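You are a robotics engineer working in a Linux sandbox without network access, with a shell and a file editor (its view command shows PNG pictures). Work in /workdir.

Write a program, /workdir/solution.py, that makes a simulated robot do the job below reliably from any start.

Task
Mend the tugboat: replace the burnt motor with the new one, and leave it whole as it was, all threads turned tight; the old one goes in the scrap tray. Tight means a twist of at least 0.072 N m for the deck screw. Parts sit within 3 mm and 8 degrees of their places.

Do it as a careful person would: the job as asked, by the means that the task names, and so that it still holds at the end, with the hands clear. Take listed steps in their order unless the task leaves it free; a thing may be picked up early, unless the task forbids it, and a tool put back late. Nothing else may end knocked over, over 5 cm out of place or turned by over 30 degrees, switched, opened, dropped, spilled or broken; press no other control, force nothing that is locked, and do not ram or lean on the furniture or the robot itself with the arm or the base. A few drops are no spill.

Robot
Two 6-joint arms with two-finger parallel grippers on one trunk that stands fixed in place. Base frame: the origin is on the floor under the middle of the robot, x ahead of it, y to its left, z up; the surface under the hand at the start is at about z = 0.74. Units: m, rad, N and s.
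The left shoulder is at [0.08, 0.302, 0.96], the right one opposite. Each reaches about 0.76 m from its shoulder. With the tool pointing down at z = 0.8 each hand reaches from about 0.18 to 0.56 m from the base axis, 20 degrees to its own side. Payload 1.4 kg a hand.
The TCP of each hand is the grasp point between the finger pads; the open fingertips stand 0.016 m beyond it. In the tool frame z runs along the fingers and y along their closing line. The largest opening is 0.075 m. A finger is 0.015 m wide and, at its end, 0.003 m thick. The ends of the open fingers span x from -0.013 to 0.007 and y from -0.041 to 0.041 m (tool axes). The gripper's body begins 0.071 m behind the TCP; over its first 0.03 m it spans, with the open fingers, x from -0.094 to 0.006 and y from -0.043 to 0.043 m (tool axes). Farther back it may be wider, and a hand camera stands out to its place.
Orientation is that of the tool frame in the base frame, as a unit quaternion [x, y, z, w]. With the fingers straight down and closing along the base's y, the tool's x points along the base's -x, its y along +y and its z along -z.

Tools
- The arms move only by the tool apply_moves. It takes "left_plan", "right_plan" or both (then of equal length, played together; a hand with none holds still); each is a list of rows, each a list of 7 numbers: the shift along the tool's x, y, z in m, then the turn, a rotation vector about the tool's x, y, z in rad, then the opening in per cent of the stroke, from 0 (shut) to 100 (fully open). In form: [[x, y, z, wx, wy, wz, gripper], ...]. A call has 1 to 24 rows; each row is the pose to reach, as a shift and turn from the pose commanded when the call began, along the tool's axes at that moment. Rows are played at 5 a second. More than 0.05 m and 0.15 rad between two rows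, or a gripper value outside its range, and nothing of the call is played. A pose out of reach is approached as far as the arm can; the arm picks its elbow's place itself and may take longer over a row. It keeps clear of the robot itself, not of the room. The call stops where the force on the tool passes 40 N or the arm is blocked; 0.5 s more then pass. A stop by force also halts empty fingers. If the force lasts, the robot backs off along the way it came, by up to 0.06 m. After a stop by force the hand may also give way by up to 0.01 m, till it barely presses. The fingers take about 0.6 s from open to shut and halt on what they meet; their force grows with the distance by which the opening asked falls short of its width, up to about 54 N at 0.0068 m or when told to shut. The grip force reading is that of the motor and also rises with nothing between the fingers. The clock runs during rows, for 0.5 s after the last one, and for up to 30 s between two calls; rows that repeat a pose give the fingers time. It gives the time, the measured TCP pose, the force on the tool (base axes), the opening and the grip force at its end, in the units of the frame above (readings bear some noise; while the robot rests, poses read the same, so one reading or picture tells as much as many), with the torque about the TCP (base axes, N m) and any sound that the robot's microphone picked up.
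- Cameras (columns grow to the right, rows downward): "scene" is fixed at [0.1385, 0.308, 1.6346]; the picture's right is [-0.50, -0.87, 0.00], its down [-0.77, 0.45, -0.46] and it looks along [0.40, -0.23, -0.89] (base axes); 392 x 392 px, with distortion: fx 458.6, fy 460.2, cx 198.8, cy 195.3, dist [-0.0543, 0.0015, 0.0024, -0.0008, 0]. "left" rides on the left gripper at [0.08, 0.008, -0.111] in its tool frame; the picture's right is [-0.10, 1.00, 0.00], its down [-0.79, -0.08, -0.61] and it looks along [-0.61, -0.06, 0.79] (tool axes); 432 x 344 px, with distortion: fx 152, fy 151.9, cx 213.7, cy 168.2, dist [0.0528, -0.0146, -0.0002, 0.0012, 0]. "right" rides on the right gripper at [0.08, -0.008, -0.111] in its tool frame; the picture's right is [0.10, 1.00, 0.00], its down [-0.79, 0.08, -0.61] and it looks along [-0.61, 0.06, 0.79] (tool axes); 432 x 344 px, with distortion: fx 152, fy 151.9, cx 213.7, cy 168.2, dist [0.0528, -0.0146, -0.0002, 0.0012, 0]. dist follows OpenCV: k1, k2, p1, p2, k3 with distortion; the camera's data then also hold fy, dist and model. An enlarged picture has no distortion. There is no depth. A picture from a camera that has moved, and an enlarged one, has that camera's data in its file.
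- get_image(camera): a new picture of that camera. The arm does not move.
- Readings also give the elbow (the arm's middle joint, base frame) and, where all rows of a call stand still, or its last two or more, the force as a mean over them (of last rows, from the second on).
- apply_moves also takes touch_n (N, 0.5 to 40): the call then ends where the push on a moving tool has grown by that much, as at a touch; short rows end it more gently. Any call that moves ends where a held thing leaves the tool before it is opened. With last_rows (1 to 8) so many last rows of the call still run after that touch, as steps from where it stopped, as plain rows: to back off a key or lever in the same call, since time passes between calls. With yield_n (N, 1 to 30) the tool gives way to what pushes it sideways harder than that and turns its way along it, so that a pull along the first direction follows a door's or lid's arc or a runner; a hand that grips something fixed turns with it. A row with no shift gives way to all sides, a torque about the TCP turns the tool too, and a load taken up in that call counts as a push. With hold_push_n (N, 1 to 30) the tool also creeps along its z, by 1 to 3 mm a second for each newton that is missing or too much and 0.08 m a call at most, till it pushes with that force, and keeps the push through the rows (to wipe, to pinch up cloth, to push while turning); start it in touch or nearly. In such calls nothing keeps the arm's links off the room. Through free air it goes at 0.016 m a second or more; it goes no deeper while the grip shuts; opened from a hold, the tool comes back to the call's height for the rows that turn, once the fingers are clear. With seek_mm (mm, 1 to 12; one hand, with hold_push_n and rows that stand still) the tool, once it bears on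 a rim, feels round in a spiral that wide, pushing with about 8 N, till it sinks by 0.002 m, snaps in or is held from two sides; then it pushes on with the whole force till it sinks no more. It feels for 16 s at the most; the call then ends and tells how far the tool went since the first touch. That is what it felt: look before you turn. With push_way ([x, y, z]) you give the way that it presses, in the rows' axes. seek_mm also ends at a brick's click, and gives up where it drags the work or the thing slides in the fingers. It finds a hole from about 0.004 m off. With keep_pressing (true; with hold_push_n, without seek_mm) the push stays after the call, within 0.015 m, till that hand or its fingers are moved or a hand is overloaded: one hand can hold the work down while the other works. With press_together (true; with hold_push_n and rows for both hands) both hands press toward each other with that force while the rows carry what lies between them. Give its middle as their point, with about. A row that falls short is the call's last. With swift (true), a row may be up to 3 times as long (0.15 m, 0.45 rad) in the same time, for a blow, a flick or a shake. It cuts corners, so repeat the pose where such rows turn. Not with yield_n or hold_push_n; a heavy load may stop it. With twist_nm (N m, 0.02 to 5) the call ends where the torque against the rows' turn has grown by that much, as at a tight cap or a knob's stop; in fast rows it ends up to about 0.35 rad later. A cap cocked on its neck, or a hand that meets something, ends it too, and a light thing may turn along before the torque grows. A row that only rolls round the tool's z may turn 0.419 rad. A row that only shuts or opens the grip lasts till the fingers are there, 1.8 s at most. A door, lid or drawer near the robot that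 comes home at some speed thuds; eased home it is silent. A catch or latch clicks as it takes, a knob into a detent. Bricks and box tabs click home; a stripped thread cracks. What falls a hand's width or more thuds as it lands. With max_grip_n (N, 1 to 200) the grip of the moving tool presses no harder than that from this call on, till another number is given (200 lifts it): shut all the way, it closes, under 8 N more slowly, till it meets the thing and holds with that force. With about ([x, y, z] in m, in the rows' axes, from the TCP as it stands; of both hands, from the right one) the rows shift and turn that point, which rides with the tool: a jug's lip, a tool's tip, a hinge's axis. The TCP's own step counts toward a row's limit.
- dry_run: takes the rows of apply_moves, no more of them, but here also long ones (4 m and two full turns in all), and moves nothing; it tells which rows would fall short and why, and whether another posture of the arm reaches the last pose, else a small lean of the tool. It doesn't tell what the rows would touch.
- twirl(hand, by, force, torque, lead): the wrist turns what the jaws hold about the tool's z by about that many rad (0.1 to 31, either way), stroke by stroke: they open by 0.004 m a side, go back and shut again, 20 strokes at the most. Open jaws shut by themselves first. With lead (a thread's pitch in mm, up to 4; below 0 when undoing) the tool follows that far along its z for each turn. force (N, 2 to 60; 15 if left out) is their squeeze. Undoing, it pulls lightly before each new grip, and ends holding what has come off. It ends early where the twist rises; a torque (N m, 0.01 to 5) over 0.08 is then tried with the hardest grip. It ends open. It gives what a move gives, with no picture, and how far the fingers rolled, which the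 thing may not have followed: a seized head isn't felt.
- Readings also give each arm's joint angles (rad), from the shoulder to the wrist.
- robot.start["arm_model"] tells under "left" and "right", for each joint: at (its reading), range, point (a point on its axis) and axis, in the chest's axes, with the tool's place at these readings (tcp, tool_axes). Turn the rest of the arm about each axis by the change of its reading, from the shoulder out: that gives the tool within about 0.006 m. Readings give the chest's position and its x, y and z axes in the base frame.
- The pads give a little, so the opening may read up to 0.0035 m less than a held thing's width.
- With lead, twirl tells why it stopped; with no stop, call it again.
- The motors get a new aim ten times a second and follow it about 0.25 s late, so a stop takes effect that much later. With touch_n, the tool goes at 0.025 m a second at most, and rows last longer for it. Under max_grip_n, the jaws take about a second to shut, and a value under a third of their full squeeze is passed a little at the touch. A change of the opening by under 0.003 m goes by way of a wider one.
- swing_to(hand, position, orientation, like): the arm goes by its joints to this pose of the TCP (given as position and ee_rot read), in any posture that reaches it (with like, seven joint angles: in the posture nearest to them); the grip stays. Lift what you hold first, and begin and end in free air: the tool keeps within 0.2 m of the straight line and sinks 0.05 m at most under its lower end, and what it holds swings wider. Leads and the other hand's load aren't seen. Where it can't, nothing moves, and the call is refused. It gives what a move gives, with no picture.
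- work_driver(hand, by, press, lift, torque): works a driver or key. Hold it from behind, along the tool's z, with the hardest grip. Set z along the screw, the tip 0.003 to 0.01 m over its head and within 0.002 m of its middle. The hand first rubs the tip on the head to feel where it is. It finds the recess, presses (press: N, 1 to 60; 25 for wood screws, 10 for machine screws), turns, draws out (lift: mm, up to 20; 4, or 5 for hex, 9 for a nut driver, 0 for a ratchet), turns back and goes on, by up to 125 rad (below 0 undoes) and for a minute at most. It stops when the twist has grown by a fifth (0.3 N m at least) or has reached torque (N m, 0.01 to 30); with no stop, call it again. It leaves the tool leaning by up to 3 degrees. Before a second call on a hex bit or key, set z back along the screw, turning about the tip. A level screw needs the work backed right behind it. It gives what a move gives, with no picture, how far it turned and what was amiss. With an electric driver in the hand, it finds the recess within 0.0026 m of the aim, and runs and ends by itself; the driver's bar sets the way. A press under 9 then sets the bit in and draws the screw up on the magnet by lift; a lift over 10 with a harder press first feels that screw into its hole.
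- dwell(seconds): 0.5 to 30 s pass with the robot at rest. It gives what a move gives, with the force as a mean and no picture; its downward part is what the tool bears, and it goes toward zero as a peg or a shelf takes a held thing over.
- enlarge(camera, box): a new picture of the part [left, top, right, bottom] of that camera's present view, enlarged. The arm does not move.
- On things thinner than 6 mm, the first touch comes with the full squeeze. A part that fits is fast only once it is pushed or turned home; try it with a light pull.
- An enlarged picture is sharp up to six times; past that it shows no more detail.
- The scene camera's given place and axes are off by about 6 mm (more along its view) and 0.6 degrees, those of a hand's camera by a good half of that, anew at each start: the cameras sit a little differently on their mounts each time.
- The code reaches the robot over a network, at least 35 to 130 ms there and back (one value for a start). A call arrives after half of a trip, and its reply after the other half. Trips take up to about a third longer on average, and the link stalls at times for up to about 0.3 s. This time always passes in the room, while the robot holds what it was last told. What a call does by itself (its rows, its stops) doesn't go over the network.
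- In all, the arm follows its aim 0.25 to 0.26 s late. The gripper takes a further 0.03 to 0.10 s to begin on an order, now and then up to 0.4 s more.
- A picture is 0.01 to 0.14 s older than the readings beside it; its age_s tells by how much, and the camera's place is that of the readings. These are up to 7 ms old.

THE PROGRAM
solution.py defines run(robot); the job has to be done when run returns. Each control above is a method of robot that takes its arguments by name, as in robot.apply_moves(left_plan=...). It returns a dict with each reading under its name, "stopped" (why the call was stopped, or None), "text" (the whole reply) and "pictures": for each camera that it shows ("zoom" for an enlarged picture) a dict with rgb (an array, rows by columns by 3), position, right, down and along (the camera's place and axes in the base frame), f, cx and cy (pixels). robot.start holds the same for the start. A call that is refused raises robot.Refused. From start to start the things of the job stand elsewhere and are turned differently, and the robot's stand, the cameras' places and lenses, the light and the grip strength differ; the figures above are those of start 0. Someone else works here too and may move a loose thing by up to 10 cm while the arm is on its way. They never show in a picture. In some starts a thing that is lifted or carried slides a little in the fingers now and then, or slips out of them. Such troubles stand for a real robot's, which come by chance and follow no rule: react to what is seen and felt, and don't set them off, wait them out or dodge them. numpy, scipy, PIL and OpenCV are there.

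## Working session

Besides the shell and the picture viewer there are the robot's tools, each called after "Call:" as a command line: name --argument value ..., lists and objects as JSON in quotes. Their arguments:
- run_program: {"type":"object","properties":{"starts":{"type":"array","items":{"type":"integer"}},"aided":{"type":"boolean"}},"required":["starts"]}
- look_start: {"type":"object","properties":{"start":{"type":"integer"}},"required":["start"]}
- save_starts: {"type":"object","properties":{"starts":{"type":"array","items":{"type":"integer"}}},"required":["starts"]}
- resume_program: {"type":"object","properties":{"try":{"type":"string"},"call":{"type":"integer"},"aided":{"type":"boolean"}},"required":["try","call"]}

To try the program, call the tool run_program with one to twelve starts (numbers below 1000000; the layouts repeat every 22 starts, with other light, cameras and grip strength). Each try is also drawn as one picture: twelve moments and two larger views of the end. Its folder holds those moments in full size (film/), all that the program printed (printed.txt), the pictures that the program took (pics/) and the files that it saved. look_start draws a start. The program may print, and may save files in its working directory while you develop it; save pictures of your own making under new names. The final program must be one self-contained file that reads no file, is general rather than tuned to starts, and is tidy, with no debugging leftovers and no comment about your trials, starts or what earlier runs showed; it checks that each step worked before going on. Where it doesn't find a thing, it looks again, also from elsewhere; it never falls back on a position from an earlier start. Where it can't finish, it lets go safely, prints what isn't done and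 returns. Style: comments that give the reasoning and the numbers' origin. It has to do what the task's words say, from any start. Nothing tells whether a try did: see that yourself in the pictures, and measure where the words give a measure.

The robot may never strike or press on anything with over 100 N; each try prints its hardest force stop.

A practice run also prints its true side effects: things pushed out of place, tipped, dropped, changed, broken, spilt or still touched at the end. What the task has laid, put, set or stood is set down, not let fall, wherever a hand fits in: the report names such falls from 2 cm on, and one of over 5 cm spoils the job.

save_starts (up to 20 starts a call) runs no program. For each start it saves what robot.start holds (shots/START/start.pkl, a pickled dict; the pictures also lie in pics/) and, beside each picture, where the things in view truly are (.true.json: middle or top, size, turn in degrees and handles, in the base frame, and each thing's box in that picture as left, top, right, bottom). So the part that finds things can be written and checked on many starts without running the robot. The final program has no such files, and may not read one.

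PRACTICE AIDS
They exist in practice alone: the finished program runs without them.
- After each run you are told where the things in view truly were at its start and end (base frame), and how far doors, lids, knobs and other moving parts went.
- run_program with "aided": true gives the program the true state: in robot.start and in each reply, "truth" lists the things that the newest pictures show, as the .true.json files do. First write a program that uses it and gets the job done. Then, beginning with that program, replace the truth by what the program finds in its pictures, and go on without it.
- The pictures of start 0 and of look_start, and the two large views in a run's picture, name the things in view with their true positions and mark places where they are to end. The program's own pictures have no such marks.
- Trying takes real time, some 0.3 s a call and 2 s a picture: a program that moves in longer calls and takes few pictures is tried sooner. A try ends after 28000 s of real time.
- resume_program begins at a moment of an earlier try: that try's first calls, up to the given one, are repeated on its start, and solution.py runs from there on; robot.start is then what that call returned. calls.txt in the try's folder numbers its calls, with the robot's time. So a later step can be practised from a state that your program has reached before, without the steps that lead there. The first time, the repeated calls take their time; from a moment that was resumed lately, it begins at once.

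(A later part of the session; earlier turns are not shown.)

```bash
cd /workdir/runs/049_start27; ls | head -5; ls | wc -l; grep -n "=====" log.txt; awk '/===== 7/{f=1} f' log.txt | cut -c1-220 | head -70
```

```text
calls.txt
chart.png
film
film.png
log.txt
1371
1:===== 0 find the boat, the tray and the new motor
29:===== 1 take the wheelhouse off
84:===== 2 undo the aft screw
160:===== 3 undo the fore screw
240:===== 4 take the deck off
286:===== 5 take the clip off
338:===== 6 put the burnt motor in the scrap tray
383:===== 7 put the new motor in
===== 7 put the new motor in
#293 fetch new motor
#293 .pick_up new motor left Grip(yaw 180 pitch 40 skew 0)
#293 ..travel left (85.0 -72.9 53.9 | 19.1 138.9 -6.9) 52
      v55 9/13 52/61 cam (-0.5 1.4 -0.9 | 0.1 0.1 0.0) body (-0.7 -1.0 0.1 | -0.0 0.0 0.0)
      v56 24/29 cam (-0.0 0.0 0.0 | -0.0 -0.0 -0.0) body (96.8 -69.0 7.4 | 0.0 -0.0 164.8)
   LOC new motor False (95.1 -73.9 7.5 | 0.0 0.0 164.4) T@295 [ 94. -75.   8.] yaw -196.0 tilt 0 unsure 1.1 elbow 1.40
#296 ..find new motor
      v57 0/98 cam (0.0 0.0 0.0 | 0.0 0.0 0.0) body (-282.1 38.8 7.5 | -0.0 -0.0 -160.0)
      v58 25/81 cam (-0.0 -0.0 -0.0 | -0.0 0.0 0.0) body (-17.2 -108.4 7.5 | 0.0 0.0 103.5)
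      v59 28/98 cam (-0.0 0.0 -0.0 | 0.0 0.0 0.0) body (-116.6 -165.3 7.5 | -0.0 -0.0 80.1)
      v60 34/97 cam (0.0 0.0 -0.0 | 0.0 -0.0 0.0) body (-119.6 -232.5 7.5 | -0.0 0.0 169.0)
      v61 15/64 cam (0.0 0.0 -0.0 | 0.0 -0.0 0.0) body (-284.2 -248.3 7.5 | 0.0 0.0 -43.9)
#303 ...travel left (-204.4 71.8 194.4 | 15.5 154.3 -3.4)
      v62 130/158 96/106 cam (0.8 -1.2 1.2 | -0.2 -0.4 -0.3) body (-0.2 -1.2 0.1 | -0.0 0.0 -0.1)
      v63 38/95 cam (0.0 0.0 0.0 | 0.0 -0.0 -0.0) body (210.2 194.1 7.4 | 0.0 0.1 156.8)
      v64 30/95 cam (0.0 -0.0 -0.0 | 0.0 0.0 -0.0) body (-109.3 -162.4 7.6 | -0.0 0.0 -41.0)
      v65 40/89 cam (-0.0 -0.0 -0.0 | -0.0 0.0 -0.0) body (-42.7 -4.9 7.5 | 0.0 -0.0 -175.8)
      v66 16/95 cam (-0.0 0.0 -0.0 | 0.0 0.0 0.0) body (-109.4 -226.1 7.6 | -0.0 0.0 110.8)
      v67 30/97 cam (0.0 -0.0 -0.0 | -0.0 -0.0 -0.0) body (22.2 98.4 7.5 | -0.0 0.0 77.9)
#311 ...travel left (14.9 64.3 194.4 | 9.4 154.7 -2.1)
      v68 116/126 119/130 cam (-1.0 -1.3 -0.8 | 0.0 0.1 -0.1) body (-0.7 -1.3 0.0 | -0.0 0.0 -0.3)
      v69 93/112 cam (-0.0 0.0 0.0 | -0.0 -0.0 -0.0) body (97.1 -70.7 7.1 | -0.1 -0.8 165.5)
   FOUND new motor (96.1 -74.8 7.5 | 0.0 0.0 165.5) T@314 [ 94. -75.   8.] yaw -196.0 tilt 0
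#315 .pick_up new motor left Grip(yaw 180 pitch 40 skew 0)
#315 ..travel left (86.0 -74.0 53.9 | 17.7 139.1 -6.4) 52
      v70 8/14 50/60 cam (-0.8 0.7 -1.5 | 0.1 0.2 0.0) body (-0.5 -1.5 0.1 | -0.0 0.0 -0.1)
      v71 25/26 cam (-0.0 0.0 0.0 | -0.0 -0.0 0.0) body (98.9 -70.2 7.0 | 0.0 0.1 164.5)
   LOC new motor False (96.1 -74.8 7.5 | 0.0 0.0 165.5) T@317 [ 94. -75.   8.] yaw -196.0 tilt 0 unsure 1.3 elbow 1.38
#318 ..find new motor
      v72 20/57 cam (0.0 -0.0 0.0 | -0.0 -0.0 -0.0) body (-19.6 -102.1 7.4 | 0.0 0.0 89.6)
      v73 21/68 cam (-0.0 -0.0 -0.0 | -0.0 0.0 0.0) body (-15.1 -108.6 7.5 | 0.0 -0.0 101.9)
      v74 32/98 cam (-0.0 0.0 -0.0 | 0.0 0.0 0.0) body (-116.6 -165.2 7.5 | 0.0 0.0 79.7)
      v75 33/97 cam (-0.0 0.0 -0.0 | 0.0 0.0 0.0) body (-118.9 -234.0 7.5 | 0.0 0.0 166.9)
      v76 0/112 cam (0.0 0.0 0.0 | 0.0 0.0 0.0) body (-303.6 41.4 7.5 | 0.0 0.0 -16.0)
      v77 12/98 cam (0.0 -0.0 -0.0 | -0.0 -0.0 0.0) body (-276.3 -137.3 7.5 | 0.0 -0.0 -167.2)
#326 ...travel left (-204.4 71.8 194.4 | 15.5 154.3 -3.4)
      v78 126/157 92/101 cam (1.3 0.0 1.7 | -0.1 -0.5 0.1) body (-0.2 -1.4 0.1 | -0.0 0.1 -0.2)
      v79 37/95 cam (0.0 -0.0 0.0 | 0.0 -0.0 -0.0) body (212.4 202.3 7.5 | 0.0 0.0 156.6)
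      v80 31/95 cam (0.0 0.0 -0.0 | 0.0 0.0 0.0) body (-108.7 -162.5 7.6 | -0.0 0.0 -39.9)
      v81 37/95 cam (0.0 -0.0 0.0 | 0.0 -0.0 -0.0) body (221.1 256.7 7.4 | 0.0 0.0 155.6)
      v82 19/95 cam (-0.0 0.0 -0.0 | 0.0 0.0 0.0) body (-108.9 -226.3 7.6 | -0.0 0.0 110.6)
      v83 22/95 cam (0.0 0.0 0.0 | -0.0 -0.0 0.0) body (-119.7 -259.9 7.4 | -0.1 -0.0 177.7)
#334 ...travel left (14.9 64.3 194.4 | 9.4 154.7 -2.1)
      v84 115/126 119/130 cam (-1.1 -0.9 -1.0 | 0.0 0.2 -0.0) body (-0.8 -1.4 0.0 | -0.0 0.1 -0.3)
      v85 95/112 cam (-0.0 -0.0 0.0 | -0.0 -0.0 -0.0) body (97.3 -70.9 7.1 | -0.1 -0.8 165.5)
   FOUND new motor (96.3 -75.0 7.5 | 0.0 0.0 165.5) T@337 [ 94. -75.   8.] yaw -196.0 tilt 0
#338 .pick_up new motor left Grip(yaw 180 pitch 40 skew 0)
#338 ..travel left (86.2 -74.2 53.9 | 17.7 139.1 -6.5) 52
      v86 7/12 50/60 cam (-0.7 0.9 -1.9 | 0.1 0.3 -0.0) body (-0.7 -1.5 0.0 | -0.0 0.1 -0.1)
      v87 25/26 cam (-0.0 0.0 0.0 | -0.0 -0.0 0.0) body (98.6 -70.2 7.1 | 0.0 0.1 164.4)
   LOC new motor False (96.3 -75.0 7.5 | 0.0 0.0 165.5) T@340 [ 94. -75.   8.] yaw -196.0 tilt 0 unsure 1.3 elbow 1.38
#341 ..find new motor
      v88 26/72 cam (0.0 -0.0 -0.0 | -0.0 0.0 -0.0) body (-17.1 -108.4 7.5 | -0.0 0.0 101.9)
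      v89 0/98 cam (0.0 0.0 0.0 | 0.0 0.0 0.0) body (-300.5 46.6 7.5 | 0.0 0.0 144.0)
      v90 31/98 cam (-0.0 0.0 -0.0 | 0.0 0.0 0.0) body (-116.4 -165.2 7.5 | -0.0 -0.0 80.3)
      v91 32/97 cam (0.0 0.0 -0.0 | 0.0 -0.0 0.0) body (-118.6 -232.8 7.5 | 0.0 -0.0 166.0)
      v92 15/68 cam (-0.0 -0.0 0.0 | -0.0 0.0 0.0) body (-282.8 -247.0 7.5 | -0.0 -0.0 -43.9)
#348 ...travel left (-204.4 71.8 194.4 | 15.5 154.3 -3.4)
      v93 126/157 93/101 cam (1.7 0.1 2.0 | -0.0 -0.5 0.0) body (-0.2 -1.4 0.1 | -0.0 0.1 -0.2)
      v94 39/95 cam (0.0 -0.0 0.0 | 0.0 -0.0 -0.0) body (211.4 198.9 7.5 | 0.0 0.0 155.1)
      v95 29/95 cam (0.0 -0.0 -0.0 | 0.0 0.0 -0.0) body (-109.4 -162.5 7.6 | -0.0 0.0 -41.1)
      v96 35/96 cam (0.0 -0.0 0.0 | -0.0 -0.0 -0.0) body (-42.6 -39.1 7.4 | 0.0 -0.0 -2.7)
      v97 14/95 cam (-0.0 0.0 -0.0 | 0.0 0.0 0.0) body (-109.6 -226.1 7.6 | -0.0 -0.0 110.3)
      v98 29/99 cam (0.0 -0.0 0.0 | -0.0 -0.0 -0.0) body (20.3 101.4 7.4 | -0.0 0.0 -124.8)
#356 ...travel left (14.9 64.3 194.4 | 9.4 154.7 -2.1)
      v99 115/125 119/130 cam (-1.1 -0.6 -0.9 | 0.0 0.2 -0.1) body (-0.8 -1.4 0.0 | -0.0 0.1 -0.3)
      v100 94/112 cam (-0.0 -0.0 0.0 | -0.0 -0.0 -0.0) body (98.0 -71.1 7.0 | -0.1 -0.8 165.4)
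   FOUND new motor (96.9 -75.2 7.5 | 0.0 0.0 165.4) T@359 [ 94. -75.   8.] yaw -196.0 tilt 0
#360 .pick_up new motor left Grip(yaw 180 pitch 40 skew 0)
```

```bash
cd /workdir/runs/049_start29; grep -n "=====\|SNAP\|NOTE load\|NOTE seat\|NOTE pressed\|NOTE laid\|FOUND\|LOC\|take_off\|pick_up\|park\|heard" log.txt | cut -c1-200
```

```text
1:===== 0 find the boat, the tray and the new motor
16:   FOUND scrap tray (47.2 -219.2 0.0 | 0.0 0.0 -63.6) T@15 [  47. -219.   12.] yaw -154.0 tilt 0
19:   FOUND new motor (-108.9 -4.6 7.5 | 0.0 0.0 80.8) T@17 [-110.   -4.    8.] yaw 81.0 tilt 0
20:SNAP 0 at call 18 pics 12 clock 14.3
27:===== 1 take the wheelhouse off
28:#18 take_off wheelhouse
45:   #37 ! heard: pop
54:   #41 NOTE load wheelhouse 0.66 (-0.5 0.1 -0.7 | -0.6 -1.3 -1.1) left tip [  0.4 -34.5 106. ] off (1.1 -1.7 -0.0 | -0.5 0.7 0.2) F [ 2.3 -0.9 -3.4] M [-0.06, -0.07, 0.01] gap 39.2 ff 31.4
59:#42 park left
65:   #44 NOTE load wheelhouse 0.93 (12.8 0.3 -3.3 | -1.1 16.6 -1.6) left tip [-96.9  72.8  52.9] off (-2.4 1.2 -0.2 | 0.3 0.4 0.3) F [-7.8 -0.3  1.3] M [0.12, 0.13, 0.09] gap 39.2 ff 30.6
76:   #52 NOTE laid wheelhouse left tip [-95.9  64.   25. ] off (-0.8 -3.9 2.7 | -1.6 -0.5 -0.6) F [-4.3  1.5  5.5] M [0.16, 0.0, -0.04] gap 39.2 ff 31.5
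78:SNAP 1 at call 54 pics 21 clock 76.0
85:===== 2 undo the aft screw
234:SNAP 2 at call 226 pics 40 clock 454.6
241:===== 3 undo the fore screw
415:SNAP 3 at call 431 pics 58 clock 921.3
422:===== 4 take the deck off
423:#431 take_off deck
434:   #441 NOTE load deck 0.92 (-0.4 -0.1 0.1 | 0.0 0.5 -0.2) left tip [  1.5  23.8 103.8] off (2.1 0.7 -1.1 | 0.3 0.3 -0.4) F [ 0.2 -0.4 -3.6] M [-0.13, -0.06, -0.01] gap 19.4 ff 25.4
441:#442 park left
445:   #444 NOTE load deck 0.92 (-0.4 -0.0 0.2 | 0.1 0.4 -0.1) left tip [-48.3 250.4  56.8] off (-1.8 0.3 -0.9 | 0.1 0.7 -0.2) F [-4.7  0.9  1.5] M [0.06, 0.07, 0.1] gap 19.4 ff 26.0
456:   #450 NOTE laid deck left tip [-47.5 250.1  20.9] off (-1.0 0.2 3.1 | 0.2 0.3 -0.4) F [-0.6  0.5 10.5] M [-0.12, 0.04, 0.02] gap 19.4 ff 26.0
458:SNAP 4 at call 452 pics 65 clock 953.8
468:===== 5 take the clip off
469:#452 take_off clip
485:   #470 ! heard: pop
491:   #474 NOTE load clip 0.88 (1.4 -0.0 -0.5 | 0.0 0.2 -0.2) left tip [ 1.5 32.  71.8] off (0.4 0.8 0.9 | 0.1 0.1 0.2) F [ 9.3 -2.  -1.4] M [-0.02, -0.01, -0.07] gap 26.4 ff 15.7
496:#475 park left
500:   #477 NOTE load clip 0.73 (1.2 -0.0 -0.7 | -0.3 -0.0 0.9) left tip [-176.6   85.7   42. ] off (-2.5 1.6 -1.0 | 0.2 0.3 -0.0) F [-3.1  0.9  1.8] M [-0.03, 0.04, -0.06] gap 26.4 ff 15.8
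509:   #483 NOTE laid clip left tip [-175.6   81.9    5.8] off (-1.4 -1.8 2.7 | -1.0 0.6 0.0) F [-1.7  4.1 12.6] M [0.15, -0.02, 0.07] gap 26.4 ff 15.6
511:SNAP 5 at call 485 pics 74 clock 1007.3
521:===== 6 put the burnt motor in the scrap tray
522:#485 take_off burnt motor
537:   #500 NOTE load burnt motor 0.74 (-5.4 -0.2 4.0 | -0.2 -1.6 0.6) left tip [ 0.7 31.6 66.7] off (0.5 0.9 -0.2 | 0.3 0.0 -0.2) F [ 0.  -0.5 -4.7] M [0.02, -0.04, 0.02] gap 18.8 ff 20.9
544:#501 ..park left
548:   #503 NOTE load burnt motor 0.75 (-2.1 0.0 -1.3 | 0.2 3.1 0.9) left tip [-79.3 -82.6  44.2] off (-1.5 -0.6 1.4 | -0.1 -0.1 -0.2) F [0.2 0.8 3.5] M [0.03, 0.01, -0.06] gap 18.8 ff 20.5
556:   #508 NOTE laid burnt motor left tip [-79.1 -86.9   3.7] off (-0.9 0.3 3.3 | 0.3 0.2 -0.3) F [-7.9  6.8  9.5] M [0.15, -0.05, -0.03] gap 18.8 ff 20.9
558:#510 ..pick_up burnt motor left Grip(yaw -90 pitch 30 skew 0)
562:   LOC burnt motor True (-79.1 -89.6 7.1 | 0.0 0.0 0.4) T@512 [-79. -87.   8.] yaw 0.0 tilt 0 unsure 0.9 elbow 1.28
566:   LOC burnt motor True (-80.3 -91.3 6.9 | 0.0 0.0 -0.0) T@515 [-79. -87.   8.] yaw 0.0 tilt 0 unsure 1.1 elbow 1.29
572:   #521 NOTE load burnt motor 0.81 (-0.5 -0.2 -1.0 | 0.5 0.4 0.3) left tip [-80.  -92.3  36. ] off (0.4 -0.3 -0.9 | 0.1 0.2 0.1) F [-0.1 -0.5 -3.5] M [-0.09, -0.03, 0.04] gap 18.8 ff 26.3
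579:   #523 NOTE load burnt motor 0.79 (-0.5 -0.2 -1.1 | 0.4 0.6 0.3) left tip [  37.4 -210.9   48.1] off (0.2 -1.5 0.3 | 0.3 -0.1 -0.1) F [-10.8  11.7   3.4] M [0.1, 0.1, -0.06] gap 18.8 ff 25.7
586:   LOC scrap tray True (47.4 -219.7 4.2 | 0.0 0.0 -63.5) T@524 [  47. -219.   12.] yaw -154.0 tilt 0 unsure 1.8 elbow 0.84
591:   #529 NOTE laid burnt motor left tip [  38.2 -211.7   14.8] off (0.7 -1.7 2.8 | 0.1 -0.1 -0.1) F [-10.9  10.    4.7] M [0.12, 0.05, 0.0] gap 18.8 ff 25.4
593:SNAP 6 at call 531 pics 89 clock 1077.1
603:===== 7 put the new motor in
605:#531 .pick_up new motor left Grip(yaw -90 pitch 20 skew 0)
609:   LOC new motor True (-107.7 -4.0 6.9 | 0.0 0.0 80.7) T@533 [-110.   -4.    8.] yaw 81.0 tilt 0 unsure 1.0 elbow 1.66
613:   LOC new motor True (-107.4 -4.7 7.0 | 0.0 0.0 80.6) T@536 [-110.   -4.    8.] yaw 81.0 tilt 0 unsure 1.0 elbow 1.66
622:   #542 NOTE load new motor 0.7 (-0.0 0.0 -0.9 | -0.5 0.3 -0.0) left tip [-105.1   -7.4   36.9] off (1.6 -2.6 0.5 | 0.1 -0.2 -0.1) F [ 3.3 -3.3 -3.7] M [-0.02, -0.06, -0.01] gap 18.8 ff 26.1
631:   #545 NOTE load new motor 0.79 (0.1 0.0 -1.0 | -0.3 0.2 -0.1) left tip [ 6.3 26.4 75.9] off (4.4 -3.4 2.4 | -0.5 -0.5 0.1) F [-13.7   4.6  -0.9] M [0.01, 0.0, 0.09] gap 18.8 ff 25.9
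647:   #556 NOTE load new motor 0.85 (0.1 -0.0 -1.0 | -0.1 0.4 -0.1) left tip [ 0.1 29.  28.7] off (-0.5 0.1 2.0 | 0.3 0.3 0.0) F [-7.   1.6  2.5] M [0.04, -0.03, 0.03] gap 18.8 ff 25.7
651:   #556 NOTE pressed new motor (-0.3 -0.5 0.3 | 0.5 0.5 -0.1) left tip [ 0.1 29.  28.7] off (-0.5 0.1 2.0 | 0.3 0.3 0.0) F [-7.   1.6  2.5] M [0.04, -0.03, 0.03] gap 18.8 ff 25.7
660:   #560 NOTE seat new motor (1.4 -0.5 0.5 | 1.2 -0.2 -0.3) left tip [ 2.7 28.4 71.7] off (1.9 0.1 4.4 | -0.2 -0.4 0.1) F [-6.4  1.4 -0.9] M [-0.04, -0.03, 0.03] gap 31.8 ff 0.0
663:SNAP 7 at call 560 pics 100 clock 1113.3
673:===== 8 put the clip on
675:#560 .pick_up clip left Grip(yaw -90 pitch 20 skew 0)
679:   LOC clip True (-174.3 81.2 0.3 | 0.0 0.0 1.7) T@562 [-174.   82.    9.] yaw -178.0 tilt 0 unsure 1.1 elbow 2.12
683:   LOC clip True (-173.9 81.4 0.5 | 0.0 0.0 2.2) T@565 [-174.   82.    9.] yaw -178.0 tilt 0 unsure 1.1 elbow 2.12
689:   #571 NOTE load clip 0.83 (-0.0 0.2 0.3 | -0.9 2.7 -0.5) left tip [-171.5   78.4   41.8] off (2.4 -3.1 0.2 | 0.2 0.2 0.2) F [ 0.3 -1.5 -4.9] M [-0.05, -0.08, -0.02] gap 26.4 ff 17.2
698:   #574 NOTE load clip 0.8 (-0.0 0.2 0.2 | -1.0 2.4 -0.4) left tip [-0.8 27.3 77.7] off (-0.4 -0.3 0.3 | -0.2 -0.1 0.2) F [-5.1  0.8  0.3] M [0.09, 0.05, 0.09] gap 26.4 ff 17.0
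708:   #581 ! heard: snap
712:   #583 NOTE pressed clip (-0.0 0.4 0.4 | 0.4 0.1 0.0) left tip [ 0.3 28.8 33.2] off (-0.0 0.3 1.0 | 0.4 0.1 0.0) F [-2.1 -0.2  4. ] M [0.13, -0.09, 0.03] gap 26.4 ff 17.1
716:SNAP 8 at call 585 pics 107 clock 1147.9
726:===== 9 put the deck on
728:#585 .pick_up deck left Grip(yaw -0 pitch 20 skew 0)
732:   LOC deck True (-47.0 228.1 -0.3 | 0.0 0.0 -0.4) T@587 [-46. 228.  21.] yaw -180.0 tilt 0 unsure 1.2 elbow 1.87
736:   LOC deck True (-46.5 227.8 -0.1 | 0.0 0.0 -0.1) T@590 [-46. 228.  21.] yaw -180.0 tilt 0 unsure 1.3 elbow 1.85
742:   #596 NOTE load deck 0.92 (-0.4 0.1 -0.3 | -0.1 0.1 0.0) left tip [-46.3 251.2  56.2] off (0.2 1.3 1.2 | 0.1 0.1 0.2) F [ 2.3  0.  -3.8] M [0.0, -0.07, -0.04] gap 19.2 ff 31.2
753:   #600 NOTE load deck 0.92 (-0.3 -0.0 -0.5 | -0.3 0.3 -0.0) left tip [ -0.3  20.5 108.7] off (-1.2 -1.8 -0.6 | 0.1 -0.0 -0.0) F [ 3.2 -1.6  1.7] M [0.0, 0.05, -0.09] gap 19.2 ff 31.6
771:   #611 NOTE load deck 0.92 (-0.3 -0.1 -0.4 | -0.3 0.2 -0.0) left tip [ 0.7 21.4 65.9] off (-0.5 -0.1 1.3 | 0.1 0.6 -0.0) F [ 6.6 -4.   4.5] M [0.15, -0.01, -0.01] gap 19.2 ff 31.3
777:   #611 NOTE pressed deck (1.5 0.3 0.1 | 0.0 0.6 -0.0) left tip [ 0.7 21.4 65.9] off (-0.5 -0.1 1.3 | 0.1 0.6 -0.0) F [ 6.6 -4.   4.5] M [0.15, -0.01, -0.01] gap 19.2 ff 31.3
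788:   #615 NOTE seat deck (-0.1 -0.2 -0.9 | 0.3 0.6 0.2) left tip [  4.4  20.8 106.3] off (2.8 -0.4 1.6 | -0.4 -0.2 0.2) F [ 9.9 -6.6 -0.6] M [-0.03, -0.04, -0.01] gap 36.2 ff 0.0
793:SNAP 9 at call 615 pics 118 clock 1187.3
803:===== 10 tighten the aft screw
886:SNAP 10 at call 696 pics 125 clock 1378.0
895:===== 11 tighten the fore screw
994:SNAP 11 at call 793 pics 133 clock 1629.7
1003:===== 12 put the wheelhouse on
1005:#793 .pick_up wheelhouse left Grip(yaw -90 pitch 40 skew 0)
1009:   LOC wheelhouse True (-95.5 74.5 -1.0 | 0.0 0.0 -2.0) T@796 [-95.  76.  16.] yaw -182.0 tilt 0 unsure 0.7 elbow 1.89
1013:   LOC wheelhouse True (-95.3 74.3 -0.8 | 0.0 0.0 -2.1) T@799 [-95.  76.  16.] yaw -182.0 tilt 0 unsure 0.8 elbow 1.88
1019:   #805 NOTE load wheelhouse 0.72 (-0.3 0.4 -1.0 | -0.4 -1.1 -0.6) left tip [-93.8  64.4  48.1] off (2.0 0.1 -0.1 | 0.1 0.3 -0.0) F [-0.4 -1.6 -4.2] M [0.04, -0.03, 0.03] gap 39.2 ff 26.1
1030:   #808 NOTE load wheelhouse 0.91 (12.0 0.3 -2.6 | -0.6 16.1 -0.7) left tip [  0.9 -30.4 111.5] off (0.2 0.6 1.1 | 0.1 -0.1 -0.1) F [-0.6  2.1  3.6] M [-0.01, 0.05, -0.08] gap 39.2 ff 26.1
1034:#808 park left
1041:   #810 NOTE load wheelhouse 0.68 (-0.2 -0.4 -0.8 | 0.0 -0.9 -0.2) left tip [-96.9  23.   60.4] off (-2.2 1.0 -2.4 | 0.5 0.5 0.1) F [-7.6 -0.3  2.1] M [0.09, 0.06, 0.05] gap 39.2 ff 26.3
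1050:   #816 NOTE laid wheelhouse left tip [-95.9  24.8  14.7] off (-2.1 -0.4 3.2 | -0.6 0.5 0.2) F [-2.1  3.6 12.7] M [-0.01, -0.16, -0.03] gap 39.2 ff 26.1
1053:#818 .pick_up wheelhouse left Grip(yaw -90 pitch 40 skew 0)
1057:   LOC wheelhouse True (-94.7 35.9 -0.8 | 0.0 0.0 -0.0) T@820 [-95.  37.  16.] yaw -180.0 tilt 0 unsure 1.0 elbow 1.85
1061:   LOC wheelhouse True (-95.1 34.8 -0.1 | 0.0 0.0 -0.2) T@823 [-95.  37.  16.] yaw -180.0 tilt 0 unsure 1.0 elbow 1.85
1070:   #829 NOTE load wheelhouse 0.53 (2.1 -0.9 11.3 | -1.8 1.1 -1.6) left tip [-94.6  24.1  49.6] off (0.5 -0.6 0.6 | -0.5 -0.2 -0.1) F [ 2.9 -2.  -3.5] M [0.0, -0.09, 0.0] gap 39.0 ff 27.2
1082:   #832 NOTE load wheelhouse 0.52 (2.2 -0.8 11.3 | -1.9 0.2 -1.8) left tip [  1.5 -25.3 121.9] off (-0.2 -0.3 -0.3 | 0.2 -0.1 -0.2) F [0.4 0.1 1.2] M [0.14, 0.04, 0.05] gap 39.0 ff 26.9
1086:#832 park left
1093:   #834 NOTE load wheelhouse 0.51 (2.3 -0.9 11.4 | -1.8 0.2 -1.5) left tip [-97.2  34.5  61.1] off (-3.9 3.0 -2.0 | 0.2 0.6 0.2) F [-7.   1.6  1.3] M [0.09, 0.09, 0.07] gap 39.0 ff 27.1
1104:   #838 NOTE load wheelhouse 0.51 (6.8 -0.3 12.0 | -1.0 -20.0 -0.2) left tip [-94.6  80.3  61.7] off (-1.3 0.8 -1.6 | 0.3 0.6 0.0) F [-6.4  1.3  1.9] M [0.11, 0.08, 0.07] gap 39.0 ff 27.5
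1111:   #842 NOTE laid wheelhouse left tip [-94.8  65.6  30.5] off (-1.2 -0.6 4.3 | -0.1 0.1 0.2) F [ 2.8 -1.5 13.1] M [0.17, -0.22, -0.03] gap 39.0 ff 27.1
1114:#844 .pick_up wheelhouse left Grip(yaw -90 pitch 40 skew 0)
1118:   LOC wheelhouse True (-96.0 74.6 -1.2 | 0.0 0.0 -0.9) T@846 [-96.  76.  16.] yaw -181.0 tilt 0 unsure 0.6 elbow 1.90
1122:   LOC wheelhouse True (-95.6 74.5 -0.6 | 0.0 0.0 -0.8) T@849 [-96.  76.  16.] yaw -181.0 tilt 0 unsure 0.7 elbow 1.91
1130:   #855 NOTE load wheelhouse 0.93 (12.2 -0.6 -2.8 | 0.4 15.9 0.3) left tip [-96.1  64.4  48.8] off (-0.3 -0.0 0.4 | -0.3 -0.0 0.1) F [ 0.9 -1.2 -4.1] M [-0.07, -0.09, -0.03] gap 39.2 ff 29.9
1139:   #858 NOTE load wheelhouse 0.77 (-0.1 0.1 -0.9 | -0.5 -0.8 -0.6) left tip [  2.4 -37.2 122.5] off (0.1 -1.1 -0.0 | 0.3 -0.4 0.0) F [-1.1  1.5  1.9] M [0.15, 0.0, 0.04] gap 39.2 ff 30.1
1158:   #875 ! heard: snap
1165:   #877 NOTE load wheelhouse 0.73 (9.6 -1.0 -3.0 | 1.4 14.9 2.0) left tip [  0.3 -35.6  65.5] off (-0.6 -0.9 5.3 | -1.0 0.8 0.2) F [7.8 1.  9.2] M [-0.13, 0.16, -0.01] gap 39.0 ff 29.3
1169:   #877 NOTE pressed wheelhouse (-1.7 8.0 -6.0 | 14.7 0.8 -3.1) left tip [  0.3 -35.6  65.5] off (-0.6 -0.9 5.3 | -1.0 0.8 0.2) F [7.8 1.  9.2] M [-0.13, 0.16, -0.01] gap 39.0 ff 29.3
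1178:   #881 NOTE seat wheelhouse (-0.1 -1.2 -0.3 | -0.7 0.3 -0.1) left tip [  2.7 -35.4  99.1] off (2.4 -0.7 -0.6 | -0.1 0.2 0.4) F [ 0.4 -0.6 -3. ] M [-0.16, -0.05, -0.04] gap 54.0 ff 0.1
1181:SNAP 12 at call 881 pics 166 clock 1744.1
1190:===== 13 move the hands clear
1192:SNAP 13 at call 882 pics 166 clock 1750.2
```

```bash
cd /workdir/runs/049_start29; sed -n 85,420p log.txt | grep "NOTE\|T@" | cut -c1-150 | awk '/NOTE/{printf "\n%s", substr($0,1,95)} /T@/{printf " | %s %s %s %s %s", $4,$5,$6,$7,$8}' | cut -c1-190 | head -100; cat /workdir/dev/mont.py
```

```text
   #60 NOTE head aft 0.97 [ 9.5 69.6 57.5] left tip [14.4 70.5 61.7] off (2.3 -1.9 -1.8 | 0.0 - | [10. 71. 49.] yaw -90.0
   #65 NOTE turned aft 148.38 -0.08 left tip [10.  72.2 55.5] off (-1.1 -1.1 0.5 | 0.2 0.2 -0.9 | [ 9. 71. 50.] yaw
   #70 NOTE turned aft 147.82 -0.06 left tip [ 9.7 73.4 55.3] off (-1.3 0.1 0.4 | 0.1 0.6 -2.0) | [ 8. 71. 50.] yaw
   #75 NOTE turned aft 147.95 -0.05 left tip [ 9.7 71.6 55.1] off (-1.4 -1.6 0.4 | 0.0 0.5 -2.1 | [ 9. 71. 50.] yaw
   #80 NOTE turned aft 147.92 -0.08 left tip [ 9.7 70.6 55.1] off (-1.4 -2.6 0.4 | -0.2 0.4 -2. | [ 9. 70. 51.] yaw
   #86 NOTE turned aft 148.64 -0.09 left tip [ 8.4 70.  55. ] off (-2.7 -2.2 0.2 | -0.4 0.4 -1. | [ 8. 69. 51.] yaw
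   #91 NOTE turned aft 147.96 -0.11 left tip [ 8.9 71.5 55.3] off (-2.3 -0.7 0.3 | -0.0 0.4 -2. | [ 8. 70. 51.] yaw
   #96 NOTE turned aft 147.82 -0.07 left tip [ 9.2 70.4 55.3] off (-2.0 -1.7 0.3 | -0.3 0.4 -2. | [ 8. 69. 52.] yaw
   #101 NOTE turned aft 147.82 -0.08 left tip [ 9.2 70.3 55.4] off (-2.0 -1.9 0.4 | -0.1 0.3 -2 | [ 8. 69. 52.] yaw
   #107 NOTE turned aft 147.62 -0.07 left tip [ 8.6 70.6 55.2] off (-1.8 -1.1 0.5 | -0.2 0.2 -2 | [ 8. 69. 52.] yaw
   #112 NOTE turned aft 147.97 -0.04 left tip [ 8.7 70.9 55.1] off (-1.7 -0.9 0.3 | 0.1 0.3 -2. | [ 7. 70. 53.] yaw
   #117 NOTE turned aft 147.86 -0.06 left tip [ 8.2 70.5 55.1] off (-2.2 -1.2 0.3 | 0.0 0.2 -2. | [ 7. 70. 53.] yaw
   #122 NOTE turned aft 147.72 -0.05 left tip [ 8.5 70.2 55.1] off (-1.9 -1.6 0.4 | 0.3 0.1 -2. | [ 7. 70. 53.] yaw
   #128 NOTE turned aft 148.14 -0.12 left tip [ 8.7 70.  54.8] off (-1.3 -1.8 -0.1 | 0.2 0.3 -2 | [ 8. 69. 53.] yaw
   #132 NOTE head aft 0.48 [ 8.7 70.3 59.9] left tip [ 7.6 72.8 67.8] off (-2.3 0.7 3.3 | 0.4 0 | [ 8. 69. 53.] yaw
   #136 NOTE turned aft 148.84 -0.07 left tip [ 8.3 70.4 55.3] off (-1.5 -1.3 0.3 | -0.1 0.1 -1 | [ 7. 69. 53.] yaw
   #141 NOTE turned aft 148.68 -0.06 left tip [ 8.4 71.  55.2] off (-1.4 -0.8 0.2 | 0.1 0.2 -1. | [ 7. 69. 53.] yaw
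   #146 NOTE turned aft 147.94 -0.07 left tip [ 8.5 69.6 55.1] off (-1.2 -2.0 0.2 | -0.4 0.3 -2 | [ 8. 69. 53.] yaw
   #152 NOTE turned aft 148.0 -0.05 left tip [ 9.3 72.3 54.8] off (0.0 0.6 -0.1 | 0.3 0.3 -2.7) | [ 7. 69. 53.] yaw
   #157 NOTE turned aft 147.8 -0.06 left tip [ 8.4 71.  54.9] off (-0.8 -0.7 -0.1 | -0.1 0.5 -2 | [ 7. 69. 53.] yaw
   #161 NOTE head aft 0.48 [ 8.7 70.3 59.8] left tip [ 5.8 70.3 64.3] off (-2.7 -0.5 0.5 | 0.3  | [ 7. 69. 53.] yaw
   #165 NOTE turned aft 148.02 -0.08 left tip [ 7.4 69.4 54.7] off (-1.7 -2.2 0.1 | -0.5 0.5 -2 | [ 8. 70. 54.] yaw
   #170 NOTE turned aft 148.86 -0.11 left tip [ 7.8 69.8 54.9] off (-1.3 -1.9 0.2 | -0.4 0.2 -1 | [ 8. 70. 53.] yaw
   #176 NOTE turned aft 148.89 -0.07 left tip [ 8.6 72.3 54.7] off (-0.4 0.1 -0.1 | 0.1 -0.1 -1 | [ 7. 70. 53.] yaw
   #181 NOTE turned aft 148.02 -0.04 left tip [ 7.7 71.5 54.5] off (-1.3 -0.6 0.1 | -0.2 0.3 -2 | [ 7. 70. 54.] yaw
   #186 NOTE turned aft 148.07 -0.06 left tip [ 7.6 71.5 54.7] off (-1.4 -0.5 -0.0 | -0.3 0.5 - | [ 7. 70. 53.] yaw
   #191 NOTE turned aft 148.29 -0.07 left tip [ 8.1 72.  54.8] off (-1.0 -0.1 0.1 | 0.1 0.0 -2. | [ 7. 70. 53.] yaw
   #195 NOTE head aft 0.41 [ 8.5 70.5 60. ] left tip [ 4.3 72.8 64.5] off (-4.7 0.8 0.5 | 0.3 0 | [ 7. 70. 53.] yaw
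   #200 NOTE turned aft 147.88 -0.07 left tip [ 8.7 71.7 54.9] off (-0.4 -0.8 0.0 | -0.1 0.2 -2 | [ 8. 70. 53.] yaw
   #205 NOTE turned aft 148.07 -0.07 left tip [ 8.8 72.4 54.9] off (-0.3 -0.1 0.2 | -0.0 0.2 -2 | [ 8. 71. 53.] yaw
   #210 NOTE turned aft 148.18 -0.04 left tip [ 9.  72.6 54.8] off (-0.1 -0.0 0.1 | 0.1 0.3 -2. | [ 8. 71. 53.] yaw
   #215 NOTE turned aft 148.16 -0.07 left tip [ 9.1 72.8 54.8] off (-0.1 0.3 0.0 | -0.1 -0.1 -2 | [ 8. 71. 53.] yaw
   #221 NOTE turned aft 148.06 -0.1 left tip [ 8.9 72.4 55. ] off (-0.3 -0.8 0.2 | -0.0 -0.2 -2 | [ 8. 71. 53.] yaw
   #225 NOTE head aft 0.52 [ 8.5 70.5 60.3] left tip [ 6.9 73.5 67.3] off (-2.1 0.7 3.2 | -0.0  | [ 7. 71. 53.] yaw | [ 1. 1. 65.] yaw | 76. 16.] yaw -92.0 tilt | [ 47. -219. 12.] yaw | [-11
   #232 NOTE head fore 0.9 [ -4.7 -36.3  56.7] left tip [  0.7 -35.7  65.1] off (1.2 -2.0 1.2 | | [ -4. -35. 49.] yaw
   #237 NOTE turned fore 108.66 -0.08 left tip [ -2.8 -35.3  55.9] off (-2.2 -1.6 0.4 | -0.1 0. | [ -4. -36. 50.] yaw
   #242 NOTE turned fore 108.45 -0.11 left tip [ -2.1 -34.4  55.8] off (-1.5 -0.7 0.4 | 0.2 0.3 | [ -4. -36. 50.] yaw
   #247 NOTE turned fore 108.36 -0.09 left tip [ -3.  -35.   55.7] off (-2.4 -1.3 0.2 | -0.1 0. | [ -4. -37. 50.] yaw
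   #252 NOTE turned fore 108.06 -0.08 left tip [ -3.5 -35.4  55.7] off (-2.9 -1.7 0.3 | 0.2 0.6 | [ -4. -36. 50.] yaw
   #258 NOTE turned fore 108.35 -0.1 left tip [ -2.1 -35.4  56.1] off (-1.8 -1.1 0.7 | 0.3 0.3  | [ -5. -37. 51.] yaw
   #263 NOTE turned fore 108.32 -0.11 left tip [ -2.9 -35.2  55.8] off (-2.6 -0.8 0.5 | 0.1 0.4 | [ -5. -37. 51.] yaw
   #268 NOTE turned fore 108.63 -0.07 left tip [ -3.2 -35.7  55.9] off (-3.0 -1.3 0.5 | -0.2 0. | [ -5. -37. 51.] yaw
   #273 NOTE turned fore 109.23 -0.13 left tip [ -2.9 -34.5  55.6] off (-2.6 -0.2 0.2 | 0.1 0.3 | [ -5. -37. 51.] yaw
   #279 NOTE turned fore 108.61 -0.09 left tip [ -3.8 -35.7  56.1] off (-3.5 -0.9 0.7 | 0.1 0.1 | [ -5. -37. 52.] yaw
   #284 NOTE turned fore 108.1 -0.1 left tip [ -2.2 -35.2  56. ] off (-1.9 -0.5 0.6 | 0.4 0.1 - | [ -5. -37. 52.] yaw
   #289 NOTE turned fore 108.38 -0.07 left tip [ -2.7 -35.8  55.9] off (-2.4 -1.0 0.5 | 0.3 0.2 | [ -5. -37. 52.] yaw
   #294 NOTE turned fore 108.27 -0.12 left tip [ -2.7 -35.4  55.9] off (-2.4 -0.6 0.5 | 0.4 0.1 | [ -6. -37. 52.] yaw
   #300 NOTE turned fore 108.6 -0.07 left tip [ -3.7 -34.4  55.8] off (-3.1 0.4 0.4 | 0.5 0.4 - | [ -6. -37. 53.] yaw
   #305 NOTE turned fore 108.16 -0.12 left tip [ -3.4 -35.2  56. ] off (-2.9 -0.4 0.6 | 0.3 0.0 | [ -6. -37. 53.] yaw
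   #310 NOTE turned fore 108.26 -0.12 left tip [ -1.7 -34.9  56.1] off (-1.2 -0.1 0.7 | 0.1 -0. | [ -5. -37. 53.] yaw
   #315 NOTE turned fore 108.41 -0.08 left tip [ -1.7 -35.1  55.7] off (-1.2 -0.3 0.3 | 0.1 -0. | [ -6. -37. 53.] yaw
   #321 NOTE turned fore 108.76 -0.1 left tip [ -2.  -36.   56.1] off (-0.9 -1.7 0.6 | -0.1 -0. | [ -5. -37. 53.] yaw
   #326 NOTE turned fore 108.4 -0.08 left tip [ -2.7 -35.3  55.9] off (-1.4 -1.0 0.5 | 0.0 0.3  | [ -6. -37. 53.] yaw
   #330 NOTE head fore 0.82 [ -5.  -35.   58.9] left tip [ -5.8 -32.2  61.8] off (-2.9 2.2 -1.1 | [ -6. -37. 53.] yaw
   #334 NOTE turned fore 108.6 -0.07 left tip [ -4.4 -36.1  54.9] off (-2.6 -0.9 -0.5 | -0.3 0. | [ -6. -37. 53.] yaw
   #339 NOTE turned fore 108.66 -0.08 left tip [ -4.6 -36.4  55. ] off (-2.9 -1.2 -0.3 | -0.0 0 | [ -6. -37. 53.] yaw
   #345 NOTE turned fore 108.76 -0.07 left tip [ -4.2 -35.6  55.3] off (-2.7 -0.2 0.0 | 0.0 0.8 | [ -5. -37. 53.] yaw
   #350 NOTE turned fore 108.43 -0.07 left tip [ -3.7 -35.8  55. ] off (-2.2 -0.3 -0.3 | -0.1 0 | [ -5. -37. 53.] yaw
   #355 NOTE turned fore 108.69 -0.09 left tip [ -4.  -35.6  55.3] off (-2.5 -0.1 0.1 | -0.2 0. | [ -6. -37. 53.] yaw
   #360 NOTE turned fore 108.67 -0.07 left tip [ -3.5 -35.3  55.5] off (-2.0 0.1 0.1 | -0.0 0.4 | [ -6. -37. 53.] yaw
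   #366 NOTE turned fore 108.42 -0.1 left tip [ -3.8 -36.2  55.6] off (-1.7 -1.1 0.3 | 0.1 0.4  | [ -6. -37. 53.] yaw
   #371 NOTE turned fore 107.93 -0.08 left tip [ -4.4 -36.   55.8] off (-2.2 -0.9 0.5 | 0.2 0.7 | [ -6. -37. 53.] yaw
   #375 NOTE head fore 0.86 [ -5.1 -34.4  58.3] left tip [ -6.1 -32.2  62.8] off (-2.5 3.4 -0.7 | [ -6. -37. 53.] yaw
   #379 NOTE turned fore 109.21 -0.13 left tip [ -4.4 -36.6  55. ] off (-2.5 -1.4 -0.3 | -0.1 0 | [ -5. -37. 53.] yaw
   #384 NOTE turned fore 108.82 -0.11 left tip [ -6.1 -36.3  54.9] off (-4.2 -1.1 -0.4 | 0.1 1. | [ -6. -37. 53.] yaw
   #390 NOTE turned fore 108.59 -0.1 left tip [ -4.5 -36.   55. ] off (-3.0 -0.3 -0.3 | 0.3 0.6 | [ -7. -37. 53.] yaw
   #395 NOTE turned fore 108.73 -0.1 left tip [ -4.  -36.2  54.8] off (-2.7 -0.5 -0.4 | 0.1 0.3 | [ -5. -37. 54.] yaw
   #400 NOTE turned fore 108.84 -0.06 left tip [ -4.  -36.3  55.3] off (-2.5 -0.6 0.0 | 0.1 0.5 | [ -6. -37. 53.] yaw
   #405 NOTE turned fore 108.64 -0.11 left tip [ -4.7 -36.2  55. ] off (-3.4 -0.5 -0.3 | 0.1 0. | [ -5. -37. 53.] yaw
   #411 NOTE turned fore 108.69 -0.06 left tip [ -3.6 -36.3  55.5] off (-1.7 -1.1 0.2 | 0.2 0.4 | [ -5. -37. 53.] yaw
   #416 NOTE turned fore 108.81 -0.08 left tip [ -4.  -36.4  55.6] off (-2.2 -1.3 0.3 | 0.1 0.1 | [ -5. -37. 54.] yaw
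   #421 NOTE turned fore 108.58 -0.11 left tip [ -4.4 -36.6  55.6] off (-2.5 -1.4 0.2 | 0.0 0.5 | [ -5. -37. 53.] yaw
   #426 NOTE turned fore 109.01 -0.09 left tip [ -4.6 -36.2  55.4] off (-2.7 -1.0 0.0 | -0.1 0. | [ -6. -37. 53.] yaw
   #430 NOTE head fore 0.71 [ -4.8 -35.6  59.7] left tip [ -2.6 -36.4  66.5] off (-0.9 -1.1 2.6 | [ -6. -36. 53.] yaw | [-1. 1. 65.] yaw -91.0 | 76. 16.] yaw -92.0 tilt | [ 47. -219. 12.] ya
import sys
from PIL import Image, ImageDraw
def mont(files,out,cols=4,scale=1.0):
    ims=[Image.open(f).convert('RGB') for f in files]
    ims=[i.resize((int(i.width*scale),int(i.height*scale)),Image.LANCZOS) if scale!=1 else i for i in ims]
    w=max(i.width for i in ims);h=max(i.height for i in ims)
    rows=(len(ims)+cols-1)//cols
    W=Image.new('RGB',(w*cols,h*rows))
    for k,i in enumerate(ims):
        W.paste(i,(w*(k%cols),h*(k//cols)))
        ImageDraw.Draw(W).text((w*(k%cols)+3,h*(k//cols)+3),'/'.join(files[k].split('/')[-3::2]),fill=(255,0,255))
    W.save(out)
if __name__=='__main__':
    mont(sys.argv[4:],sys.argv[1],int(sys.argv[2]),float(sys.argv[3]))
```

```bash
cd /workdir/runs/049_start29; sed -n '50,66p;1015,1031p;1064,1071p' log.txt | cut -c1-170; cd ../049_start27; python3 /workdir/dev/mont.py /workdir/dev/a.png 2 1 v055.jpg v056.jpg
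```

```text
      v9 46/70 cam (0.0 -0.0 0.0 | 0.0 0.0 0.0) body (20.5 0.2 20.9 | -105.8 -103.5 37.8)
      v10 52/70 cam (-0.0 -0.0 0.0 | 0.0 -0.0 0.0) body (21.1 0.1 20.0 | -106.0 -103.2 38.0)
      v11 52/71 cam (0.0 0.0 0.0 | -0.0 -0.0 0.0) body (33.8 -0.4 18.3 | -93.5 -91.8 50.6)
      v12 30/68 cam (-0.0 -0.0 0.0 | 0.0 -0.0 0.0) body (14.2 -0.3 23.0 | -108.5 -108.5 31.4)
   #41 NOTE load wheelhouse 0.66 (-0.5 0.1 -0.7 | -0.6 -1.3 -1.1) left tip [  0.4 -34.5 106. ] off (1.1 -1.7 -0.0 | -0.5 0.7 0.2) F [ 2.3 -0.9 -3.4] M [-0.06, -0.07, 0.01
   load (-0.3 -2.6 29.1 | 105.8 103.5 -37.8)
   T@40 wheelhouse [  1. -21. 103.] yaw -89.0 tilt 1 [ 86. 119.]
   T@40 tugboat hull [ 1.  1. 35.] yaw -90.0 tilt 0 [ 8. 63.]
      v13 34/42 117/118 cam (-0.2 -0.1 -1.7 | 0.0 0.1 -0.0) body (-0.1 -0.7 0.0 | -0.0 -0.0 0.1)
#42 park left
#42 .travel left (-94.3 81.4 65.1 | 105.8 103.5 -37.8)
#43 .check_load left
      v14 43/71 cam (-0.0 0.0 0.0 | -0.0 0.0 -0.0) body (20.6 -0.6 20.4 | -105.3 -104.0 37.3)
      v15 39/66 cam (-0.0 -0.0 0.0 | 0.0 0.0 0.0) body (12.1 1.8 32.2 | -106.8 -105.0 36.0)
      v16 67/72 cam (0.0 0.0 0.0 | -0.0 -0.0 0.0) body (33.8 0.4 18.3 | -94.5 -91.1 51.3)
   #44 NOTE load wheelhouse 0.93 (12.8 0.3 -3.3 | -1.1 16.6 -1.6) left tip [-96.9  72.8  52.9] off (-2.4 1.2 -0.2 | 0.3 0.4 0.3) F [-7.8 -0.3  1.3] M [0.12, 0.13, 0.09] g
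   load (-0.7 -2.9 38.3 | 94.5 91.1 -51.3)
   #802 move left tip [-95.3  65.3  15.5] off (0.4 1.0 -0.8 | 0.0 0.3 0.3) F [0.3 0.3 3.5] M [0.07, 0.1, 0.09] gap 54.2 ff 0.1
   #803 jaws left tip [-95.1  64.2  15.5] off (0.7 -0.1 -0.8 | 0.0 0.2 0.0) F [-0.5  0.4  3.3] M [0.16, -0.01, 0.04] gap 39.2 ff 26.1
#804 ..check_load left
      v139 50/69 cam (-0.0 -0.0 0.0 | 0.0 0.0 0.0) body (17.9 0.4 20.5 | -105.6 -104.4 37.4)
   #805 NOTE load wheelhouse 0.72 (-0.3 0.4 -1.0 | -0.4 -1.1 -0.6) left tip [-93.8  64.4  48.1] off (2.0 0.1 -0.1 | 0.1 0.3 -0.0) F [-0.4 -1.6 -4.2] M [0.04, -0.03, 0.03]
   load (-0.4 -1.1 27.1 | 105.6 104.4 -37.4)
   T@804 wheelhouse [-93.  77.  49.] yaw -92.0 tilt 0 [33. 66.]
   T@804 tugboat hull [ 1.  0. 35.] yaw -89.0 tilt 0 [ 8. 63.]
#805 put_on wheelhouse True
#805 .travel left (0.4 -23.3 123.3 | 104.2 105.3 -37.3)
      v140 39/57 125/126 cam (0.3 2.0 -0.9 | 0.1 0.1 0.1) body (0.6 -1.3 0.1 | -0.2 0.1 1.3)
#807 .check_load left
      v141 45/69 cam (0.0 -0.0 0.0 | 0.0 0.0 0.0) body (17.8 0.4 20.8 | -105.3 -104.3 37.6)
      v142 47/69 cam (-0.0 -0.0 0.0 | 0.0 -0.0 0.0) body (18.5 0.3 19.9 | -105.5 -104.0 37.8)
      v143 63/69 cam (0.0 0.0 -0.0 | -0.0 -0.0 0.0) body (30.2 0.4 18.9 | -94.3 -92.9 50.3)
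   #808 NOTE load wheelhouse 0.91 (12.0 0.3 -2.6 | -0.6 16.1 -0.7) left tip [  0.9 -30.4 111.5] off (0.2 0.6 1.1 | 0.1 -0.1 -0.1) F [-0.6  2.1  3.6] M [-0.01, 0.05, -0.08
   load (-0.4 -1.2 35.6 | 94.3 92.9 -50.3)
   #827 jaws left tip [-96.1  24.5  17. ] off (-0.9 -0.2 0.0 | -0.4 0.1 -0.1) F [-4.9  2.1  2.6] M [0.0, -0.02, 0.05] gap 39.2 ff 31.4
#828 ..check_load left
      v152 1/68 cam (-0.0 0.0 0.0 | -0.0 -0.0 -0.0) body (18.9 -0.1 21.8 | -104.2 -103.7 38.6)
      v153 34/64 cam (-0.0 -0.0 -0.0 | 0.0 -0.0 0.0) body (21.1 -0.9 33.1 | -105.6 -101.4 40.5)
      v154 21/32 cam (-0.0 -0.0 0.0 | 0.0 -0.0 0.0) body (26.1 6.6 22.8 | -92.5 -86.5 55.2)
      v155 39/76 cam (0.0 0.0 0.0 | -0.0 0.0 -0.0) body (25.5 -0.3 34.2 | -117.1 -116.1 21.8)
   #829 NOTE load wheelhouse 0.53 (2.1 -0.9 11.3 | -1.8 1.1 -1.6) left tip [-94.6  24.1  49.6] off (0.5 -0.6 0.6 | -0.5 -0.2 -0.1) F [ 2.9 -2.  -3.5] M [0.0, -0.09, 0.0] 
   load (1.4 6.1 38.7 | 105.6 101.4 -40.5)
```

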